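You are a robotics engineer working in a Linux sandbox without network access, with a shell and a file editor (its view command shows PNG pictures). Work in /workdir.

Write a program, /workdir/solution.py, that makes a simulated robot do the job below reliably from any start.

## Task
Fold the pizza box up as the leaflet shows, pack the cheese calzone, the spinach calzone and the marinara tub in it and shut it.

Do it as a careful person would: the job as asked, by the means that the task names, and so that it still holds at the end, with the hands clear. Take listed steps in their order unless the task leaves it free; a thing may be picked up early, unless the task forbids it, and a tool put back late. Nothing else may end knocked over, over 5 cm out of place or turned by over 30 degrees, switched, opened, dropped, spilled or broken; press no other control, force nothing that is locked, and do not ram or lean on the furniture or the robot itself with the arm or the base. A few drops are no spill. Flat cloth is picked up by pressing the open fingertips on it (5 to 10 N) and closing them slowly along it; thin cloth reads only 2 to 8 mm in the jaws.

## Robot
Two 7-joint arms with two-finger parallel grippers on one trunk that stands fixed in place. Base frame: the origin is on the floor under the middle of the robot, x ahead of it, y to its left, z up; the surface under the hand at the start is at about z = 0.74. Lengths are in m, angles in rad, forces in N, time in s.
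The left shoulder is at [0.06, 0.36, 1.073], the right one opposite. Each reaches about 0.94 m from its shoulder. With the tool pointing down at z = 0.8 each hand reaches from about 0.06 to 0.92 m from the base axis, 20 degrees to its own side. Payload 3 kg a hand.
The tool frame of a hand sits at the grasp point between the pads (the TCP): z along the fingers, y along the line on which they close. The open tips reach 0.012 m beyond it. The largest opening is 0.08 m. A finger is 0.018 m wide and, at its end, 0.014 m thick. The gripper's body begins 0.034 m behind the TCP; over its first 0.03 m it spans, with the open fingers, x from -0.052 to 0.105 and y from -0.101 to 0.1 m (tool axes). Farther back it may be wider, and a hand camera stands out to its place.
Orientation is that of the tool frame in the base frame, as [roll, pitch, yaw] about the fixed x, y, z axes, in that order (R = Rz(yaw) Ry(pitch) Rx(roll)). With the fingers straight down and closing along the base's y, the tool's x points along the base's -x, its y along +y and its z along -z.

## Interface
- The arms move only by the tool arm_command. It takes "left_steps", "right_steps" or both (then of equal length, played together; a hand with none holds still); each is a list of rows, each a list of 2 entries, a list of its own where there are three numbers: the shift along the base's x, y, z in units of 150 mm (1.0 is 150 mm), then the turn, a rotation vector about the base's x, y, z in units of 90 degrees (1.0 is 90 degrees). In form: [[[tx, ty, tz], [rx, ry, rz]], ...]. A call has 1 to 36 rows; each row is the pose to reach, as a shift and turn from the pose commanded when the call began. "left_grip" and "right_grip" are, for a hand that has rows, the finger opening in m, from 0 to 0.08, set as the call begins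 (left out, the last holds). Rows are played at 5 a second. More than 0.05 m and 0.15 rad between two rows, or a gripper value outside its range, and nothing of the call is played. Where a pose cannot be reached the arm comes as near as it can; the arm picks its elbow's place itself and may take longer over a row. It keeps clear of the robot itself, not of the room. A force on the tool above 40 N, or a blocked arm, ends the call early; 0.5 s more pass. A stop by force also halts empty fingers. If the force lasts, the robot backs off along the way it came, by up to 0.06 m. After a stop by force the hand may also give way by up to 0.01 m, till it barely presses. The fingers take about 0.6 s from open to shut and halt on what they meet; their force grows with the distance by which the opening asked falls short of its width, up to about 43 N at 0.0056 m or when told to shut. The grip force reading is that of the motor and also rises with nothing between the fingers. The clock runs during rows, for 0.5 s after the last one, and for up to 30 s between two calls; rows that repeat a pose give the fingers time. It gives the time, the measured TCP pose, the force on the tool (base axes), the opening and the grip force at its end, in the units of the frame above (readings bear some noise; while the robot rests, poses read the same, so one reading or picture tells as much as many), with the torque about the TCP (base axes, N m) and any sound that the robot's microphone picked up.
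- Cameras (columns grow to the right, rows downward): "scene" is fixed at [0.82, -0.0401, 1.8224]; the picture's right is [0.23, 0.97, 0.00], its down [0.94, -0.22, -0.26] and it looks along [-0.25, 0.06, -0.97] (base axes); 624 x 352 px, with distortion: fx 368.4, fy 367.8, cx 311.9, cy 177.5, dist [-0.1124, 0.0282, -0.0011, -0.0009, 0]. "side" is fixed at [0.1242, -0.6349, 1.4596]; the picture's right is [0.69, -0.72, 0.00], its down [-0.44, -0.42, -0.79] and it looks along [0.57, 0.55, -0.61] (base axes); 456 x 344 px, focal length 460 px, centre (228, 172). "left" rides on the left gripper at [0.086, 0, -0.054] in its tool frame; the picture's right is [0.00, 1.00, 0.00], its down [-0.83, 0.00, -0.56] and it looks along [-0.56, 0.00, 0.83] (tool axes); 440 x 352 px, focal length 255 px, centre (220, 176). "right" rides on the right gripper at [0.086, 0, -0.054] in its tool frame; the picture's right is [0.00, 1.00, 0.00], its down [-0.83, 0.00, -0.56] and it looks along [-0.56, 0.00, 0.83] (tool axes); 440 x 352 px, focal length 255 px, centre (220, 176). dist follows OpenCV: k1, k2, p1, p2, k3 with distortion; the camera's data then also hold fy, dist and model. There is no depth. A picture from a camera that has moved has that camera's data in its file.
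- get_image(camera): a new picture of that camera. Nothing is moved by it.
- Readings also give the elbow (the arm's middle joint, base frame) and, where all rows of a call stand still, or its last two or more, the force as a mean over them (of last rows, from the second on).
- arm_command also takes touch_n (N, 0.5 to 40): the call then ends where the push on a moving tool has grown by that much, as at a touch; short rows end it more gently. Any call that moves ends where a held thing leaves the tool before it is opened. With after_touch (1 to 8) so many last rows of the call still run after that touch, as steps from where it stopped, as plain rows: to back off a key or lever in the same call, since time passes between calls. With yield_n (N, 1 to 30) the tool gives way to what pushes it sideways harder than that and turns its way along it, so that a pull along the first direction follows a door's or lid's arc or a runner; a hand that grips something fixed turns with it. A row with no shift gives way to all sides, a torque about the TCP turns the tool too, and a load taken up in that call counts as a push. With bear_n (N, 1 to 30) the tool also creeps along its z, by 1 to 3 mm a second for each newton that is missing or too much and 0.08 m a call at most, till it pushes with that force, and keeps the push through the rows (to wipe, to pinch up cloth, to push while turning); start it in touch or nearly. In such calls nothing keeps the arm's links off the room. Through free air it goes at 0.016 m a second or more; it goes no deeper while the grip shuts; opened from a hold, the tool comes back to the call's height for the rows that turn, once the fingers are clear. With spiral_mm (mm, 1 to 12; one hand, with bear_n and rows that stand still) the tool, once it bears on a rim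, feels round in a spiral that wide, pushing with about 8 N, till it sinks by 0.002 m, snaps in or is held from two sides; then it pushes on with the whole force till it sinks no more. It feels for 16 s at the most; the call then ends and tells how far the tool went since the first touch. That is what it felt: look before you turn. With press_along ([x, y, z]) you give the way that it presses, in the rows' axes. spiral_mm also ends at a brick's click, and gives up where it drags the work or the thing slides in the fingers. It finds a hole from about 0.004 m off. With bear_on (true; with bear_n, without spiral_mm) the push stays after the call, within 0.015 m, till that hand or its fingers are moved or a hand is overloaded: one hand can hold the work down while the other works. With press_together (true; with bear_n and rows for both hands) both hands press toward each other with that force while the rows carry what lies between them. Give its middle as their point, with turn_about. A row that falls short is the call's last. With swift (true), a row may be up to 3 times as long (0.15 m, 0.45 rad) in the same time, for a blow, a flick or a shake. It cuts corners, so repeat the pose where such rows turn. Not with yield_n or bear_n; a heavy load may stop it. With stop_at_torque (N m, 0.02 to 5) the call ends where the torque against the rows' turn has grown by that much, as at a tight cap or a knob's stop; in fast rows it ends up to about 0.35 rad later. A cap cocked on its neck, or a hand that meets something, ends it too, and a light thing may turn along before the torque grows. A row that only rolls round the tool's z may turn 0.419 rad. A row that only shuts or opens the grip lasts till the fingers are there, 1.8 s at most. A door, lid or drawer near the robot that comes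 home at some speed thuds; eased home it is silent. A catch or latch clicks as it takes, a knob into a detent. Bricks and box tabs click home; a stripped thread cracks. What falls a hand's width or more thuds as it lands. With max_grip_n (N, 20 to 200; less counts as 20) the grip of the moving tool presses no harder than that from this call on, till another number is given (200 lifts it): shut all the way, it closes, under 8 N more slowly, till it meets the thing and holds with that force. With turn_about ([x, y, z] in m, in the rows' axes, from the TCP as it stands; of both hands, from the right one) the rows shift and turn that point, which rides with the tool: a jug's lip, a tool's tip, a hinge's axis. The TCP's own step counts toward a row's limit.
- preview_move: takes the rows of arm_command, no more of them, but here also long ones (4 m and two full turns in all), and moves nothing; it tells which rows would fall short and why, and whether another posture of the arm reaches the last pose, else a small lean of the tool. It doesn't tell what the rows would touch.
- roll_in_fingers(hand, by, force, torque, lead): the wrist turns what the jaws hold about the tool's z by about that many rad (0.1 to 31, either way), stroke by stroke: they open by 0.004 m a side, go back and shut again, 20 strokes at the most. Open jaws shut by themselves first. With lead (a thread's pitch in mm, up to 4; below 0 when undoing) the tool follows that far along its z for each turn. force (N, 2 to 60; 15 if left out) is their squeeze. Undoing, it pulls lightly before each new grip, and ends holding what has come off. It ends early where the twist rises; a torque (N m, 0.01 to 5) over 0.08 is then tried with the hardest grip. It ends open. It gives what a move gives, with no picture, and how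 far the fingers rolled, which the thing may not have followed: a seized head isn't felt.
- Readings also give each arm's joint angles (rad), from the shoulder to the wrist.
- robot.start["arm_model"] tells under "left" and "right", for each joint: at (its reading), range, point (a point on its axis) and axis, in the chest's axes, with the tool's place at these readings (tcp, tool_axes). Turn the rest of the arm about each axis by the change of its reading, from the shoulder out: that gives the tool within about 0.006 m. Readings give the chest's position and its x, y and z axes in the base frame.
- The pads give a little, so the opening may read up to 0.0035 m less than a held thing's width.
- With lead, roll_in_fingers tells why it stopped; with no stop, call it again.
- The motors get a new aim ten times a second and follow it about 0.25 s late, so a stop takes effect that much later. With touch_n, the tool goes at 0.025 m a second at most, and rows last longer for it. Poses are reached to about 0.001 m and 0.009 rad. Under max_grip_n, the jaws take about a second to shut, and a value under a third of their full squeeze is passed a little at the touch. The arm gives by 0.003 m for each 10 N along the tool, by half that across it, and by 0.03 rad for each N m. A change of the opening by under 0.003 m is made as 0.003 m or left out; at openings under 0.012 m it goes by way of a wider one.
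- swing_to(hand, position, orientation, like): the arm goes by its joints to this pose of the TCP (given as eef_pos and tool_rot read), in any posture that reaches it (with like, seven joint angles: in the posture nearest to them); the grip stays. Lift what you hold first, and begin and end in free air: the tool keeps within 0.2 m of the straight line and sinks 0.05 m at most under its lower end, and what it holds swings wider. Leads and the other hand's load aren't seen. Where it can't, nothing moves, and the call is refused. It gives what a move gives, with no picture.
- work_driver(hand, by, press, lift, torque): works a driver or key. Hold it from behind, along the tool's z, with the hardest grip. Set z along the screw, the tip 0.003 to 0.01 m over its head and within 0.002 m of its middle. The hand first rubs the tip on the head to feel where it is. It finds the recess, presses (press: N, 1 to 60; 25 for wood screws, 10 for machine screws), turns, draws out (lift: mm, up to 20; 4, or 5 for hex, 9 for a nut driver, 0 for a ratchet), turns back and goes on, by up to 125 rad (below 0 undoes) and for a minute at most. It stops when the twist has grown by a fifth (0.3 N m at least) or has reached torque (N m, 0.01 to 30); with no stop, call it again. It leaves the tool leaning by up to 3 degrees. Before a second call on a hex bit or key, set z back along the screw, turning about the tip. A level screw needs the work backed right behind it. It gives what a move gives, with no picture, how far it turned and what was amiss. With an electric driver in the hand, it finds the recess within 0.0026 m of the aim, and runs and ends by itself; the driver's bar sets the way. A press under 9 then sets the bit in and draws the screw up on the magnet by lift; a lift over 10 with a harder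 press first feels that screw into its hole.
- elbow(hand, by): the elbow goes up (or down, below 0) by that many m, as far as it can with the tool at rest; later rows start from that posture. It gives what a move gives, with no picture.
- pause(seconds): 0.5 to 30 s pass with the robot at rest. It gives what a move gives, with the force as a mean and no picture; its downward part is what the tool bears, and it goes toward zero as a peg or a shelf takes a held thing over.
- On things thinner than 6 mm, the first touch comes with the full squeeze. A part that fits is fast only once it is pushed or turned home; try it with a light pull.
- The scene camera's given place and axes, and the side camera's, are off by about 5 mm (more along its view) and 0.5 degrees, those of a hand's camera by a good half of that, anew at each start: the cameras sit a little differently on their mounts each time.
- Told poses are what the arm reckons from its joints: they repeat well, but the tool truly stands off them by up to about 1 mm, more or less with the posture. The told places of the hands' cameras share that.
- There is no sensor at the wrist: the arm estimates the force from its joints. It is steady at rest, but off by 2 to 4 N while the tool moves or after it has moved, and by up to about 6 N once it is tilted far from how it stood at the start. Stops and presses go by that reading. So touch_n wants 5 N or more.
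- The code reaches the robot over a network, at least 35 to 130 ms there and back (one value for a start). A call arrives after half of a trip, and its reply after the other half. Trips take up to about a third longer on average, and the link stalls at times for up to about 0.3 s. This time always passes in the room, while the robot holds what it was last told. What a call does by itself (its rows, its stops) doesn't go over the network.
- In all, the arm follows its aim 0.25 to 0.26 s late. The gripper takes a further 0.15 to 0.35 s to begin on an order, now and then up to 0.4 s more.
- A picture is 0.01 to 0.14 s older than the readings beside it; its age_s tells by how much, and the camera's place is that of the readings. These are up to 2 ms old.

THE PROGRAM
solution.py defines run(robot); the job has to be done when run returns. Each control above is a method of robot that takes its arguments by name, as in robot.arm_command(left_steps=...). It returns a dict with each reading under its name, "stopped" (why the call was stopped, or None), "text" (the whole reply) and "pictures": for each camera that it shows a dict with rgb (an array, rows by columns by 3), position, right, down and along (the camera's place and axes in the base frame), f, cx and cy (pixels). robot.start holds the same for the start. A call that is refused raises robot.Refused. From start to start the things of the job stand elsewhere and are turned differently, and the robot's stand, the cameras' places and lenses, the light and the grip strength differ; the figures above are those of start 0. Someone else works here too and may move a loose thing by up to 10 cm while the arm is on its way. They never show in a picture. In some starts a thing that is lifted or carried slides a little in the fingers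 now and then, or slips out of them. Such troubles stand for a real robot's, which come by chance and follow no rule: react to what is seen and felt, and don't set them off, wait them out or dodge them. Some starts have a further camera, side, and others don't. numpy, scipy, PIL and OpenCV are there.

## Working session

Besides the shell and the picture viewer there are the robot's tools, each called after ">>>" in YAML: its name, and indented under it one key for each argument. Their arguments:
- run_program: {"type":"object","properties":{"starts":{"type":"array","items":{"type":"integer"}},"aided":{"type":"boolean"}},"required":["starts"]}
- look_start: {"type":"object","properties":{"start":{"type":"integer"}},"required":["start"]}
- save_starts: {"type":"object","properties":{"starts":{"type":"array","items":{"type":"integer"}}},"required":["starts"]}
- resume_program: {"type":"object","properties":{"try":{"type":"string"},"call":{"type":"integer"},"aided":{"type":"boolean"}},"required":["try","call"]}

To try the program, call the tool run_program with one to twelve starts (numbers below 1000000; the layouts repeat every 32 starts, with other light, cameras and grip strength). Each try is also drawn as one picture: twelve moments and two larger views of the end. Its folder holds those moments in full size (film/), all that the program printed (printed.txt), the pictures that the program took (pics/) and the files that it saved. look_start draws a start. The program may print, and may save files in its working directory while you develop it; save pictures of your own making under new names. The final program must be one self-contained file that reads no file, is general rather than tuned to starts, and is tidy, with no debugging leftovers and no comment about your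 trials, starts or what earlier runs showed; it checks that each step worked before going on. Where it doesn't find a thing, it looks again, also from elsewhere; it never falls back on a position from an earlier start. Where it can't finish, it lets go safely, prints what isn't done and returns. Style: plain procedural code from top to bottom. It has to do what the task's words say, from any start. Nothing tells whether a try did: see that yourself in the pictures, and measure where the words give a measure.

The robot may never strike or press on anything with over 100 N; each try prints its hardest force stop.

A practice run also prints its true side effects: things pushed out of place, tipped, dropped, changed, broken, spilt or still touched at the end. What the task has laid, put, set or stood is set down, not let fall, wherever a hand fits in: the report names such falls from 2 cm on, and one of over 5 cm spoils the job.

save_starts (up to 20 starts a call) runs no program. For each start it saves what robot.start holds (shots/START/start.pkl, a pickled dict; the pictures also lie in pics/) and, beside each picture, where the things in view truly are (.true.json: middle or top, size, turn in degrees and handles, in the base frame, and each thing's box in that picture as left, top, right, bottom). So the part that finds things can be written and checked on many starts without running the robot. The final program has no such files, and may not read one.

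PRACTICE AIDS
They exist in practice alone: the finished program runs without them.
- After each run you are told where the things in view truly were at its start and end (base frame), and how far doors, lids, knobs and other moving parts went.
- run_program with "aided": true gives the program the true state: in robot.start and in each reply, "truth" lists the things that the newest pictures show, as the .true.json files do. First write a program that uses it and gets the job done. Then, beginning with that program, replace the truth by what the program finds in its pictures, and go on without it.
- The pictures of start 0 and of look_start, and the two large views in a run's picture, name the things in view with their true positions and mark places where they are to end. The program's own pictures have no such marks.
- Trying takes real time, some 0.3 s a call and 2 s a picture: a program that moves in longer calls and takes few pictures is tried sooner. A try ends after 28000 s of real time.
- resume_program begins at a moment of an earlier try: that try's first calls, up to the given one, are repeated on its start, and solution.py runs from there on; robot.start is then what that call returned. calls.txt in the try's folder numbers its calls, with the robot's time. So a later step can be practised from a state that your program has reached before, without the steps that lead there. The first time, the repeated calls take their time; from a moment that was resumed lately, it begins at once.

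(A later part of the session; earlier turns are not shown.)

```bash
cd /workdir; ls; cat lib0.py
```

```text
e1.py
kin.py
lib0.py
m.png
mont.py
pics
runs
shots
solution.py
stageABC.py
stageD.py
start0
t1.py
vis.py
import numpy as np, cv2, json, pickle
from scipy.spatial.transform import Rotation as Rot
np.set_printoptions(precision=4, suppress=True, linewidth=160)
S={}
A=np.array
def log(*a):
    print(*a,file=open('log.txt','a'))
def fmt(v): return '('+' '.join('%.1f'%x for x in v)+')'
def init(robot):
    S['robot']=robot; S['last']=robot.start; S['cmd']={}; S['T']={}; S['n']=0
    for h in ('left','right'):
        S['cmd'][h]=pose(h)
    note(robot.start)
def note(r):
    for t in r.get('truth',[]): S['T'][t['name']]=t
def pose(h):
    r=S['last']
    return np.array(r[h+'_eef_pos'],float), Rot.from_euler('xyz',r[h+'_tool_rot']).as_matrix()
DOWN=np.diag([-1.,1,-1])
def rot(ax,deg): 
    ax=np.array(ax,float); return Rot.from_rotvec(ax/np.linalg.norm(ax)*np.radians(deg)).as_matrix()
def RX(d): return rot([1,0,0],d)
def RY(d): return rot([0,1,0],d)
def RZ(d): return rot([0,0,1],d)
def setbox():
    b=S['T']['pizza box']; c=A(b['centre']); y=b['yaw']+180
    S['o']=A([c[0],c[1],0.74]); S['R']=RZ(y)
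def W(p,R=None):
    q=S['o']+S['R']@(A(p,float)/1000)
    return q if R is None else (q,S['R']@R)
def B(h):
    p,R=pose(h); return (S['R'].T@(p-S['o'])*1000).round(1)
def F(h): return (S['R'].T@A(S['last'][h+'_contact_force'])).round(1)
def ang(R0,R1): return np.linalg.norm(Rot.from_matrix(R1@R0.T).as_rotvec())
def play(paths,step=0.04,astep=0.14,tag='',**kw):
    n=max(len(v) for v in paths.values()); seq={h:[] for h in paths}; cur={h:S['cmd'][h] for h in paths}
    for k in range(n):
        tg={h:v[min(k,len(v)-1)] for h,v in paths.items()}
        m=int(max([1]+[np.ceil(max(np.linalg.norm(tg[h][0]-cur[h][0])/step,ang(cur[h][1],tg[h][1])/astep)) for h in paths]))
        for h in paths:
            p0,R0=cur[h]; p,R=tg[h]; rv=Rot.from_matrix(R@R0.T).as_rotvec()
            seq[h]+=[(p0+(p-p0)*j/m,Rot.from_rotvec(rv*j/m).as_matrix()@R0) for j in range(1,m+1)]
        cur=tg
    N=len(next(iter(seq.values())))
    for i in range(0,N,36):
        args={}
        for h in paths:
            p0,R0=S['cmd'][h]
            args[h+'_steps']=[[((p-p0)/0.15).tolist(),(Rot.from_matrix(R@R0.T).as_rotvec()/(np.pi/2)).tolist()] for p,R in seq[h][i:i+36]]
        r=S['robot'].arm_command(**args,**kw); S['last']=r; S['n']+=1
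        extra=[l for l in r['text'].split('\n') if not l.startswith(('t:','left','right','chest','stops so far'))]
        print(S['n'],r['text'],file=open('full.txt','a'))
        for h in paths:
            tgt=seq[h][min(i+35,N-1)]; m=pose(h); err=np.linalg.norm(m[0]-tgt[0])
            S['cmd'][h]=m if (r['stopped'] or 'bear_n' in kw or 'yield_n' in kw or err>0.004+0.0005*np.linalg.norm(F(h))) else tgt
        log(f"[{S['n']}] {tag}",*[f"{h[0].upper() if h in paths else h[0]}{fmt(B(h))} F{fmt(F(h))} op{r[h+'_opening']*1000:.1f}/{r[h+'_finger_force']} T{fmt(10*S['R'].T@A(r[h+'_ft_torque']))}" for h in ('left','right') if h in paths or S.get('both')],(r['stopped'] or '')[:60].replace('the force on the tool changed','touch'),[e[:150] for e in extra if e!=r['stopped']] or '')
        if r['stopped']: break
    return r
def move(h,pR,**kw): return play({h:[pR]},**kw)
def look(cam='side'):
    r=S['robot'].get_image(camera=cam); note(r); S['n']+=1
    log(f"[{S['n']}] look",{t['name'][10:].replace("right ","R").replace("left ","L").replace(" ear",""):t['now'] for t in r.get('truth',[]) if 'now' in t and abs(t['now'])>0.4},[(t['centre'],t['yaw'],t['tilt']) for t in r.get('truth',[]) if t['name']=='pizza box'])
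    return r
def HP(s,a,r,Y,psi=0,sg=1,off=0,dz=0,X0=91.5):
    a=np.radians(a);psi=np.radians(psi)
    u=A([s*np.cos(a),0,np.sin(a)]);n=A([-s*np.sin(a),0,np.cos(a)])
    z=-(u*np.cos(psi)+A([0,1,0])*np.sin(psi));y=sg*n
    return W(A([s*X0,Y,1.5+dz])+u*r+n*off,np.c_[np.cross(y,z),y,z])
def about(pose_,pt,ax,deg):
    p,R=pose_; c=W(pt); Q=rot(S['R']@A(ax,float),deg)
    return c+Q@(p-c),Q@R
def grip(h,w,n=2,**kw): return play({h:[S['cmd'][h]]*n},**{h+'_grip':w},**kw)
def up(h,dz,**kw):
    p,R=S['cmd'][h]; return move(h,(p+[0,0,dz/1000],R),**kw)
def hold(t):
    while t>0: S['last']=S['robot'].pause(seconds=min(t,30)); t-=30
def now(k): return S['T']['pizza box '+k]['now']
PARK={'left':(A([0.42,0.45,1.05]),DOWN),'right':(A([0.42,-0.6,1.05]),DOWN)}
def park(h):
    p,R=S['cmd'][h]; play({h:[(A([p[0],p[1],max(p[2],0.93)]),R),(PARK[h][0],S.get('pk'+h,RZ(-60 if h=='left' else 60)@DOWN))]},tag='park')
def arc(h,s,a,b,Y,r=37,dz=0,psi=0,**kw): return play({h:[HP(s,x,r,Y,psi,dz=dz) for x in np.linspace(a,b,int(abs(a-b)/7)+2)[1:]]},tag=f'a{b}',**kw)
def fork(h,s,Y,d=25):
    m=52*(1-np.cos(np.radians(d))); w=2*52*np.sin(np.radians(d))+18
    move(h,HP(s,d,37-m-2,Y),step=0.015,touch_n=10,**{h+'_grip':w/1000})
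    move(h,HP(s,d,37-m,Y,off=4))
    grip(h,0.02); move(h,HP(s,d,36,Y)); grip(h,0,3)
def ear(h,s,e,t):
    Y=122*e; a=57
    play({h:[HP(s,a,95,Y),HP(s,a,65,Y)]},**{h+'_grip':0.04}); move(h,HP(s,a,39,Y),step=0.015); grip(h,0,3)
    def P(a,b):
        u=A([s*np.cos(np.radians(a)),0,np.sin(np.radians(a))])
        return about(HP(s,a,39,Y,dz=0.5),[s*91.5,93.2*e,2],u,b*s*e)
    play({h:[P(x,0) for x in np.linspace(a,84,5)]+[P(84,x) for x in np.linspace(0,108,16)]},tag='ear'); look(h); hold(t); look(h)
    play({h:[P(84-27*k,108-53*k) for k in np.linspace(0,1,9)]}); grip(h,0.03)
    p,R=S['cmd'][h]; move(h,(p-R[:,2]*0.06,R)); look(h); setbox()
def frame(z,y):
    z=A(z,float); z/=np.linalg.norm(z); y=A(y,float); y=y-z*(y@z); y/=np.linalg.norm(y); return np.c_[np.cross(y,z),y,z]
def cs(d): return np.cos(np.radians(d)),np.sin(np.radians(d))
def short(r=None):
    pass
```

```bash
cd /workdir; cat stageABC.py; echo ------; cat stageD.py; echo -----; cat e1.py; echo; cat kin.py
```

```text
def run(robot):
    init(robot); setbox(); h='left'; EDGE=0.45
    park('right')
    for k,dz in enumerate((-8,-12)):
        d=A([EDGE+0.05,-0.15,0.74])-S['o']
        if k==0: d=d*0.5
        move(h,W([25,-60,60],DOWN),left_grip=0.08); move(h,W([25,-60,22],DOWN)); move(h,W([25,-60,5],DOWN),touch_n=6); up(h,dz)
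        p,R=S['cmd'][h]; move(h,(p+d,R),step=0.008,tag=f'drag {fmt(d*1000)}'); up(h,100); look('left'); setbox()
    Xe=(EDGE-S['o'][0])*1000; Y=40
    play({h:[HP(-1,90,130,Y),HP(-1,60,120,Y),HP(-1,25,75,Y)]},left_grip=0.062)
    fork(h,-1,Y); arc(h,-1,25,106,Y,dz=3); look('left'); hold(35); arc(h,-1,106,57,Y,dz=2)
    grip(h,0.015); move(h,HP(-1,57,37,Y)); grip(h,0,3); look('left'); arc(h,-1,57,75,Y)
    E=S['cmd'][h]; tau=20
    play({h:[about(E,[Xe,0,0],[0,-1,0],x) for x in np.linspace(0,tau,5)]},tag='seesaw'); look('left')
    o,R=S['o'],S['R']; S['o'],S['R']=about((o,R),[Xe,0,0],[0,-1,0],tau)
    h='right'; Y=-50; S['both']=1
    play({h:[HP(1,65,130,Y),HP(1,28,75,Y)]},right_grip=0.068); look('right')
    fork(h,1,Y,28); look('right')
    grip('left',0.04); p,Rl=S['cmd']['left']; move('left',(p-Rl[:,2]*0.07,Rl)); park('left'); S['both']=0
    S['o'],S['R']=o,R
    move(h,HP(1,60,37,Y,dz=3),step=0.015); arc(h,1,60,106,Y,dz=3); look(h); hold(35); arc(h,1,106,57,Y,dz=2)
    grip(h,0.015); move(h,HP(1,57,37,Y)); grip(h,0,3); grip(h,0.04); move(h,HP(1,57,95,Y)); look(h); setbox()
    ear(h,1,-1,35); ear(h,1,1,35); park(h)
    h='left'; move(h,HP(-1,80,140,122))
    ear(h,-1,-1,35); ear(h,-1,1,35); park(h); look('side'); look('scene')
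    r=robot.preview_move(left_steps=[[[0.5,-4,0],[0,0,0]],[[0,-6.5,0],[0,0,0]]]); log(r['text'],list(r))
    hold(0.5)
------
def run(robot):
    init(robot); look('scene'); setbox(); S['both']=1
    c,s=cs(15); Rb=frame([0,s,-c],[1,0,0]); 
    if Rb[1,0]>0: Rb=frame([0,s,-c],[-1,0,0])
    play({'right':[W([0,-75,130],Rb),W([0,-45,30],Rb)]},right_grip=0.07); move('right',W([0,-45,5],Rb),touch_n=6); up('right',-9)
    el=50; c,s=cs(el); a=A([0,c,s]); b=A([0,-s,c]); Rp=frame(-a,[1,0,0])
    if Rp[:,0]@b<0: Rp=frame(-a,[-1,0,0])
    def C(X,r,ang,dy=0):
        c,s=cs(ang); return W(A([X,96.6+r*c+dy,1.5+r*s])+12*a-9*b,Rp)
    play({'left':[C(-88,170,50),C(-88,140,10),C(-88,101,-6.5,25)]},left_grip=0)
    move('left',C(-88,101,-6.5),touch_n=8); look('right')
    for X,r,ang in ((-85,92,20),(-65,78,45),(-35,62,70),(-10,48,90),(0,42,103)):
        move('left',C(X,r,ang),step=0.012); look('right')
    hold(35); look('left'); look('side')
    play({'left':[C(0,42,60),C(0,90,35),C(0,180,50)]},step=0.015); look('left')
    up('right',100); look('right'); hold(0.5)
-----
def lift_side(s,Y=10):
    h='left'
    play({h:[HP(s,75,150,Y),HP(s,55,95,Y),HP(s,55,65,Y)]},left_grip=0.035); move(h,HP(s,55,37,Y),step=0.015); grip(h,0,3)
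    arc(h,s,55,90,Y); look('right')
def leave(s,Y=10):
    grip('left',0.025); move('left',HP(s,88,130,Y))
def BH(z,roll):
    c,s=cs(20); R=frame([0,s,-c],[1,0,0])
    if R[1,0]>0: R=frame([0,s,-c],[-1,0,0])
    return about(W(A([0,-120,z])-12*R[:,2],R),[54,-120,z],[0,1,0],roll)
def roll_pose(Y,z,beta,w):
    c,s=cs(beta); zt=A([0,-s,-c]); e=A([0,c,-s])
    return W(A([0,Y,z])-12*zt+w/2*e,frame(zt,e))
def run(robot):
    init(robot); look('right'); setbox(); S['both']=1
    play({'right':[BH(130,0),BH(70,6)]},right_grip=0.08)
    lift_side(1)
    move('right',BH(56,6)); move('right',BH(40,6),touch_n=6); z=B('right')[2]; up('right',-3); look('right')
    z1=(S['R'].T@(S['cmd']['right'][0]-BH(0,6)[0]))[2]*1000; log('z1',z1)
    leave(1); look('left'); lift_side(-1)
    move('right',BH(z1-3,0),astep=0.03); look('right'); leave(-1); look('left')
    h='left'; w=40
    play({h:[roll_pose(150,150,25,w),roll_pose(185,90,25,w),roll_pose(172,68,25,w)]},left_grip=w/1000)
    for Y,z in ((140,80),(110,84),(88,80),(72,71),(63,61)):
        move(h,roll_pose(Y,z,25,w),step=0.012); look('left')
    for beta,z in ((17,48),(8,35),(0,22)):
        move(h,roll_pose(99-w*cs(beta)[0],z,beta,w),step=0.006,astep=0.06); look('left')
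    for w in (33,26,19,13):
        play({h:[roll_pose(98.5-w,22,0,w)]*2},left_grip=w/1000); look('left')
    play({h:[roll_pose(88.3,22,0,9.8)]*5},left_grip=0,max_grip_n=25); look('left')
    grip(h,0.03); up(h,90); look('left'); up('right',90); look('right'); look('side'); hold(0.5)

import numpy as np,pickle
from scipy.spatial.transform import Rotation as Rot
A=np.array
np.set_printoptions(precision=2, suppress=True, linewidth=160)
_s=pickle.load(open('/workdir/shots/27/start.pkl','rb')); AM=_s['arm_model']
def rv(ax,t):
    K=A([[0,-ax[2],ax[1]],[ax[2],0,-ax[0]],[-ax[1],ax[0],0]]); return np.eye(3)+np.sin(t)*K+(1-np.cos(t))*K@K
def fk(h,q):
    m=AM[h]; R=np.eye(3); p=np.zeros(3); P=[];X=[]
    for i in range(7):
        a=A(m['axis'][i]); a=a/np.linalg.norm(a); c=A(m['point'][i])
        P.append(R@c+p+[0,0,1.073]); X.append(R@a)
        Q=rv(a,q[i]-m['at'][i]); p=p+R@(c-Q@c); R=R@Q
    return R@A(m['tcp'])+p+[0,0,1.073], R@A(m['tool_axes']).T, A(P),A(X)
def ik(h,p,R,q0=None,it=150):
    m=AM[h]; lo,hi=A(m['range']).T; q=A(m['at'] if q0 is None else q0,float); mid=(lo+hi)/2
    for _ in range(it):
        t,T,P,X=fk(h,q); e=np.r_[p-t,0.3*Rot.from_matrix(R@T.T).as_rotvec()]
        J=np.vstack([np.cross(X,t-P).T,0.3*X.T]); Ji=J.T@np.linalg.inv(J@J.T+1e-4*np.eye(6))
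        g=-((q-mid)/(hi-lo)*2)**3*0.1
        d=Ji@e; d*=min(1,0.3/(np.abs(d).max()+1e-9)); d+=(np.eye(7)-Ji@J)@g
        q=np.clip(q+d,lo,hi)
        if np.abs(d).max()<2e-3: break
    t,T,P,X=fk(h,q); err=np.linalg.norm(p-t)+0.3*np.linalg.norm(Rot.from_matrix(R@T.T).as_rotvec())
    return q,err,np.minimum(q-lo,hi-q).min(),P
def rot(ax,deg): return rv(A(ax,float)/np.linalg.norm(ax),np.radians(deg))
def RX(d): return rot([1,0,0],d)
def RY(d): return rot([0,1,0],d)
def RZ(d): return rot([0,0,1],d)
DOWN=np.diag([-1.,1,-1])
```

```bash
cd /workdir; ls runs/020_start27 runs/020_start27/pics runs/019_start27/pics runs/019_start27/film; cat runs/020_start27/log.txt | cut -c1-260; ls start0/pics; ls pics
```

```text
runs/019_start27/film:
00_0s.png
01_12s.png
02_29s.png
03_70s.png
04_82s.png
05_131s.png
06_147s.png
07_236s.png
08_265s.png
09_311s.png
10_382s.png
11_424s.png

runs/019_start27/pics:
135_scene.json
135_scene.png
141_right.json
141_right.png
143_right.json
143_right.png
145_right.json
145_right.png
147_right.json
147_right.png
149_right.json
149_right.png
152_right.json
152_right.png
156_left.json
156_left.png
157_side.json
157_side.png
159_left.json
159_left.png
161_right.json
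161_right.png

runs/020_start27:
calls.txt
film
film.png
full.txt
log.txt
pics
printed.txt
solution.py

runs/020_start27/pics:
165_right.json
165_right.png
171_right.json
171_right.png
176_right.json
176_right.png
179_left.json
179_left.png
184_right.json
184_right.png
186_right.json
186_right.png
189_left.json
189_left.png
192_left.json
192_left.png
194_left.json
194_left.png
196_left.json
196_left.png
198_left.json
198_left.png
200_left.json
200_left.png
202_left.json
202_left.png
205_left.json
205_left.png
207_left.json
207_left.png
209_left.json
209_left.png
211_left.json
211_left.png
213_left.json
213_left.png
215_left.json
215_left.png
217_left.json
217_left.png
220_left.json
220_left.png
222_right.json
222_right.png
223_side.json
223_side.png
[1] look {'inner wall': 1.6, 'Rback': 54.6, 'Lback': 54.6, 'Rside': 55.1, 'wall top': 5.6, 'Lside': 54.5, 'front wall': 55.1, 'Rfront': 66.4, 'Lfront': 66.2} [([0.518, -0.167, 0.741], 176.0, 0)]
[2]  l(-26.1 229.8 142.9) F(1.2 0.9 1.9) op0.0/25.4 T(-0.8 1.8 0.0) R(1.3 -124.3 86.9) F(0.1 -0.4 0.4) op79.6/0.1 T(-2.0 1.1 0.7)  
[3]  L(118.3 26.2 145.8) F(1.2 2.5 1.2) op35.1/0.0 T(-2.2 -2.0 0.4) r(1.2 -123.8 87.1) F(0.2 -0.5 -1.0) op79.6/0.0 T(-1.0 1.3 -1.5)  
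[4]  L(118.7 26.3 143.8) F(1.6 1.5 1.4) op35.1/0.0 T(-2.1 -1.9 -0.5) r(1.1 -123.8 87.1) F(0.2 -0.6 -0.9) op79.6/0.1 T(-1.1 1.3 -1.5)  
[5]  L(117.9 25.8 144.1) F(1.3 1.7 0.9) op0.0/25.1 T(-1.0 -0.3 -1.7) r(1.2 -123.8 87.0) F(0.1 -0.2 -1.0) op79.6/0.1 T(-0.6 1.3 -1.6)  
[6] a90 L(116.8 25.6 141.1) F(1.3 1.3 0.7) op0.0/24.8 T(-1.4 -0.5 -0.3) r(1.3 -123.8 87.0) F(0.3 0.0 -0.9) op79.6/0.0 T(-0.8 1.1 -1.3)  
[7] look {'Lback': 54.6, 'Rback': 54.6, 'Lside': 54.5, 'Lfront': 66.2, 'Rside': 55.1, 'inner wall': 1.6, 'wall top': 5.6, 'Llid wing': 0.9} [([0.518, -0.167, 0.741], 176.0, 0)]
[8]  l(116.5 25.6 141.4) F(0.8 0.7 1.4) op0.0/24.9 T(0.3 -0.9 -0.1) R(1.6 -123.8 73.7) F(-0.3 -0.8 0.7) op79.6/0.1 T(0.9 0.8 -0.3)  
[9]  l(116.6 25.7 140.8) F(1.5 -1.3 1.7) op0.0/24.8 T(1.6 0.3 -0.6) R(1.7 -124.3 57.0) F(-0.7 -0.1 0.9) op79.6/0.1 T(-2.2 -1.2 0.4)  
[10]  l(116.7 25.6 141.1) F(1.6 -1.4 1.7) op0.0/24.9 T(1.8 0.4 -0.7) R(2.0 -124.0 54.4) F(-0.3 -0.5 0.9) op79.6/0.1 T(-2.8 -0.7 -0.7)  
[11] look {'Lback': 54.6, 'Rback': 54.6, 'Lside': 54.5, 'Lfront': 66.2, 'Rside': 55.1, 'Llid wing': 0.9, 'inner wall': 1.6, 'wall top': 5.6} [([0.518, -0.167, 0.741], 176.0, 0)]
z1 37.000000000000036
[12]  L(116.7 25.6 141.1) F(1.6 -1.3 1.7) op25.0/0.1 T(1.5 0.6 -0.6) r(1.9 -124.0 54.4) F(-0.3 -0.4 0.9) op79.6/0.2 T(-2.8 -0.6 -0.7)  
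[13]  L(108.3 19.9 137.0) F(2.9 0.4 1.6) op25.0/0.1 T(-0.4 0.5 -0.3) r(1.8 -124.2 54.4) F(-0.1 -0.2 -1.1) op79.6/0.1 T(-1.5 -0.7 1.8)  
[14] look {'Lback': 54.6, 'Rback': 54.6, 'Lside': 54.5, 'Lfront': 66.2, 'Rside': 55.1, 'Llid wing': 0.9, 'inner wall': 1.6, 'wall top': 5.6} [([0.518, -0.167, 0.741], 176.0, 0)]
[15]  L(108.1 19.6 137.0) F(3.0 0.7 1.8) op35.1/0.1 T(-1.6 -0.3 -0.9) r(1.9 -124.0 54.4) F(-0.2 -0.2 -1.1) op79.6/0.1 T(-1.3 -0.8 1.8)  
[16]  L(97.2 19.4 132.2) F(1.3 0.3 -0.6) op35.1/0.0 T(0.8 -2.0 -0.4) r(1.8 -124.0 54.4) F(-0.5 -0.4 -1.2) op79.6/0.1 T(0.3 0.0 0.6)  
[17]  L(97.2 19.3 131.9) F(1.6 0.1 -0.3) op0.0/24.5 T(1.0 -1.6 -0.4) r(1.9 -124.0 54.4) F(-0.3 -0.4 -1.1) op79.6/0.1 T(0.3 0.1 0.6)  
[18] a90 L(97.2 19.3 131.9) F(1.6 0.1 -0.2) op0.0/24.9 T(1.1 -1.7 -0.3) r(1.9 -124.0 54.4) F(-0.3 -0.4 -1.1) op79.6/0.1 T(0.3 0.1 0.7)  
[19] look {'Lback': 54.6, 'Rback': 54.6, 'Lside': 54.5, 'Lfront': 66.2, 'Rside': 55.1, 'inner wall': 1.6, 'wall top': 5.6, 'Llid wing': 0.9} [([0.518, -0.167, 0.741], 176.0, 0)]
[20]  l(97.2 19.3 131.9) F(1.5 0.2 -0.3) op0.0/25.2 T(0.1 -1.7 -0.4) R(-0.2 -124.3 46.1) F(0.2 -1.2 1.5) op79.6/0.0 T(-0.3 1.4 -0.1)  
[21] look {'Rback': 51.4, 'Lback': 52.7, 'Lside': 54.9, 'Lfront': 64.8, 'Rside': 58.9, 'Llid wing': 0.9, 'inner wall': 1.6, 'wall top': 5.6} [([0.518, -0.165, 0.741], 176.0, 0)]
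[22]  L(97.2 19.4 132.0) F(1.4 0.2 -0.3) op25.0/0.0 T(0.2 -1.9 -0.2) r(-0.2 -124.1 46.0) F(-0.2 -0.9 1.3) op79.6/0.1 T(-0.5 1.3 -0.2)  
[23]  L(95.3 19.6 132.0) F(2.4 -0.6 -0.2) op25.0/0.1 T(-1.0 -0.6 0.3) r(-0.2 -123.8 45.9) F(0.1 -0.9 0.0) op79.6/0.0 T(-2.0 1.1 -0.6)  
[24] look {'Rback': 50.9, 'Lback': 52.5, 'Lside': 55.2, 'Lfront': 64.8, 'Rside': 58.9, 'Llid wing': 0.9, 'inner wall': 1.6, 'wall top': 5.6} [([0.518, -0.164, 0.741], 176.0, 0)]
[25]  L(-1.0 195.6 70.7) F(0.7 -0.9 0.3) op39.9/0.0 T(0.2 -0.6 0.3) r(-0.1 -124.0 45.8) F(-0.3 -1.1 -1.0) op79.6/0.0 T(1.2 -0.3 -0.7)  
[26]  L(-0.2 162.7 82.4) F(2.3 0.7 1.6) op39.9/0.0 T(0.4 1.3 -1.6) r(-0.2 -124.2 45.7) F(-0.3 -1.1 -1.1) op79.6/0.1 T(1.2 -0.3 -0.7)  
[27] look {'inner wall': 2.0, 'back wall': 0.6, 'wall top': 7.6, 'Rback': 50.7, 'Lback': 52.4, 'front wall': 57.2, 'Rfront': 69.1, 'Lfront': 68.0, 'Rside': 57.4, 'Lside': 55.0} [([0.517, -0.183, 0.743], 176.0, 1)]
[28]  L(-1.1 133.3 85.9) F(3.4 0.3 -0.4) op39.9/0.1 T(-1.2 2.4 -1.1) r(-0.2 -124.2 45.8) F(-0.5 -0.8 -0.7) op79.6/0.1 T(0.5 -0.9 -0.6)  
[29] look {'inner wall': 2.0, 'wall top': 7.6, 'back wall': 1.0, 'front wall': 57.2, 'Lback': 52.4, 'Rback': 50.7, 'Rfront': 69.1, 'Lfront': 68.0, 'Lside': 55.0, 'Rside': 57.4} [([0.514, -0.213, 0.743], 176.0, 1)]
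[30]  L(-0.6 110.6 82.6) F(3.0 -0.2 -1.0) op39.9/0.1 T(-0.1 2.5 -1.4) r(-0.2 -124.2 45.7) F(-0.5 -0.8 -0.8) op79.6/0.0 T(0.5 -0.7 -0.6)  
[31] look {'inner wall': 2.0, 'wall top': 7.7, 'front wall': 58.4, 'Lback': 52.4, 'Rback': 50.7, 'Rfront': 69.8, 'Lfront': 68.9, 'Lside': 55.0, 'Rside': 57.1} [([0.512, -0.235, 0.742], 176.0, 0)]
[32]  L(-0.6 95.5 73.2) F(1.6 0.7 1.6) op39.9/0.1 T(-1.8 0.4 -1.2) r(-0.2 -124.3 45.7) F(-0.5 -1.0 -0.8) op79.6/0.0 T(0.6 -0.6 0.1)  
[33] look {'inner wall': 2.1, 'wall top': 7.9, 'front wall': 52.0, 'Rside': 57.0, 'Lside': 55.0, 'Rback': 50.7, 'Lback': 52.4, 'Rfront': 65.0, 'Lfront': 64.0} [([0.511, -0.26, 0.741], 176.0, 0)]
[34]  L(-0.2 85.9 63.3) F(2.7 0.7 1.4) op39.9/0.2 T(-0.6 2.0 -0.3) r(-0.2 -124.1 45.8) F(-0.5 -0.9 -0.7) op79.6/0.1 T(0.6 -0.7 0.1)  
[35] look {'inner wall': 1.8, 'wall top': 7.1, 'front wall': 44.5, 'Rside': 57.0, 'Lside': 55.0, 'Rfront': 62.5, 'Lfront': 62.2, 'Rback': 50.7, 'Lback': 52.4} [([0.51, -0.283, 0.742], 176.0, 0)]
[36]  L(0.2 83.7 53.6) F(2.8 0.3 -0.9) op39.9/0.0 T(-0.3 1.1 0.9) r(-0.2 -124.1 45.7) F(-0.5 -0.9 -0.7) op79.6/0.1 T(0.6 -0.6 0.1)  
[37] look {'inner wall': 1.9, 'wall top': 7.4, 'front wall': 48.8, 'Rside': 57.0, 'Lside': 55.0, 'Rfront': 62.5, 'Lfront': 62.1, 'Rback': 50.7, 'Lback': 52.4} [([0.51, -0.285, 0.742], 176.0, 0)]
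[38]  L(-0.4 80.7 44.4) F(2.8 1.2 1.6) op39.9/0.0 T(-1.2 2.1 -1.0) r(-0.2 -124.2 45.7) F(-0.6 -0.6 -0.7) op79.6/0.1 T(0.1 -1.0 -1.0)  
[39] look {'inner wall': 1.8, 'wall top': 7.1, 'front wall': 43.8, 'Rside': 56.9, 'Lside': 55.0, 'Rfront': 62.4, 'Lfront': 62.1, 'Lback': 52.4, 'Rback': 50.7} [([0.509, -0.299, 0.742], 176.0, 0)]
[40]  L(-0.6 78.7 34.8) F(0.1 -0.1 0.9) op39.9/0.1 T(-1.3 -2.6 -0.2) r(-0.3 -124.2 45.8) F(-0.7 -0.8 -0.9) op79.6/0.1 T(1.2 -2.2 -1.7)  
[41] look {'inner wall': 0.8, 'wall top': 5.7, 'front wall': 33.3, 'Lside': 55.0, 'Rside': 56.9, 'Rfront': 62.3, 'Lfront': 62.0, 'Lback': 52.4, 'Rback': 50.7} [([0.507, -0.32, 0.742], 176.0, 0)]
[42]  L(-0.3 81.8 34.6) F(-1.0 -1.6 0.2) op33.0/0.0 T(2.2 -4.3 0.5) r(-0.2 -124.2 45.8) F(-0.7 -0.8 -0.8) op79.6/0.0 T(1.3 -2.2 -1.8)  
[43] look {'inner wall': 0.6, 'wall top': 5.4, 'front wall': 33.6, 'Lside': 55.0, 'Rside': 56.9, 'Rfront': 62.3, 'Lfront': 62.0, 'Lback': 52.4, 'Rback': 50.8} [([0.507, -0.32, 0.742], 176.0, 0)]
[44]  L(-0.6 85.2 33.7) F(-0.0 0.3 0.9) op26.0/0.0 T(0.1 -1.3 0.0) r(-0.3 -124.2 45.8) F(-0.6 -0.6 -0.9) op79.6/0.2 T(1.2 -2.1 -1.7)  
[45] look {'front wall': 33.2, 'wall top': 5.2, 'Lside': 55.0, 'Rside': 56.9, 'Rfront': 62.3, 'Lfront': 62.0, 'Lback': 52.4, 'Rback': 50.8} [([0.507, -0.32, 0.742], 176.0, 0)]
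[46]  L(-0.4 88.9 34.3) F(0.6 0.0 0.7) op18.9/0.1 T(0.1 -0.9 -0.1) r(-0.3 -124.2 45.8) F(-0.6 -0.7 -0.9) op79.6/0.1 T(1.3 -2.2 -1.7)  
[47] look {'front wall': 33.5, 'wall top': 5.1, 'Lside': 55.0, 'Rside': 56.9, 'Rfront': 62.3, 'Lfront': 62.0, 'Lback': 52.4, 'Rback': 50.8} [([0.507, -0.32, 0.742], 176.0, 0)]
[48]  L(-0.5 91.6 34.4) F(1.6 -0.5 1.3) op13.0/0.1 T(0.7 -0.4 0.1) r(-0.3 -124.2 45.8) F(-0.7 -0.6 -0.9) op79.6/0.1 T(1.2 -2.1 -1.7)  
[49] look {'front wall': 33.7, 'wall top': 5.1, 'Lside': 55.0, 'Rside': 56.9, 'Rfront': 62.3, 'Lfront': 62.0, 'Lback': 52.4, 'Rback': 50.8} [([0.507, -0.32, 0.742], 176.0, 0)]
[50]  L(-0.3 93.2 34.7) F(1.1 -0.3 1.8) op0.0/6.1 T(-0.1 -0.0 0.5) r(-0.3 -124.2 45.8) F(-0.7 -0.6 -0.9) op79.6/0.0 T(1.3 -2.1 -1.7)  
[51] look {'front wall': 33.9, 'wall top': 5.1, 'Rside': 56.9, 'Lside': 55.0, 'Rfront': 62.3, 'Lfront': 62.0, 'Lback': 52.4, 'Rback': 50.8} [([0.507, -0.32, 0.742], 176.0, 0)]
[52]  L(-0.1 93.4 33.9) F(1.4 0.5 2.5) op30.0/0.0 T(-0.7 -0.8 1.0) r(-0.3 -124.2 45.8) F(-0.6 -0.6 -0.8) op79.6/0.1 T(1.3 -2.1 -1.7)  
[53]  L(-1.3 93.3 123.8) F(1.4 1.0 0.7) op30.0/0.1 T(-0.3 -0.5 1.4) r(-0.2 -124.3 45.7) F(-0.6 -0.6 -0.9) op79.6/0.1 T(0.7 -2.1 -0.2)  
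[54] look {'front wall': 44.4, 'wall top': 5.1, 'Rside': 56.9, 'Lside': 55.0, 'Rfront': 62.3, 'Lfront': 62.0, 'Lback': 52.4, 'Rback': 50.8} [([0.507, -0.32, 0.742], 176.0, 0)]
[55]  l(-0.5 92.9 123.9) F(1.0 2.2 -0.1) op30.0/0.0 T(-1.7 -0.2 0.8) R(-0.2 -124.2 135.7) F(-0.6 -0.7 -1.6) op79.6/0.0 T(-0.4 -0.3 -1.8)  
[56] look {'wall top': 5.1, 'front wall': 44.4, 'Rfront': 62.3, 'Lfront': 62.0, 'Rside': 56.9, 'Lside': 55.0, 'Lback': 52.4, 'Rback': 50.8} [([0.507, -0.32, 0.742], 176.0, 0)]
[57] look {'wall top': 5.1, 'front wall': 44.4, 'Rfront': 62.3, 'Lfront': 62.0, 'Rside': 56.9, 'Lside': 55.0, 'Lback': 52.4, 'Rback': 50.8} [([0.507, -0.32, 0.742], 176.0, 0)]
000_left.json
000_left.png
000_right.json
000_right.png
000_scene.json
000_scene.png
000_side.json
000_side.png
a.png
b.png
```

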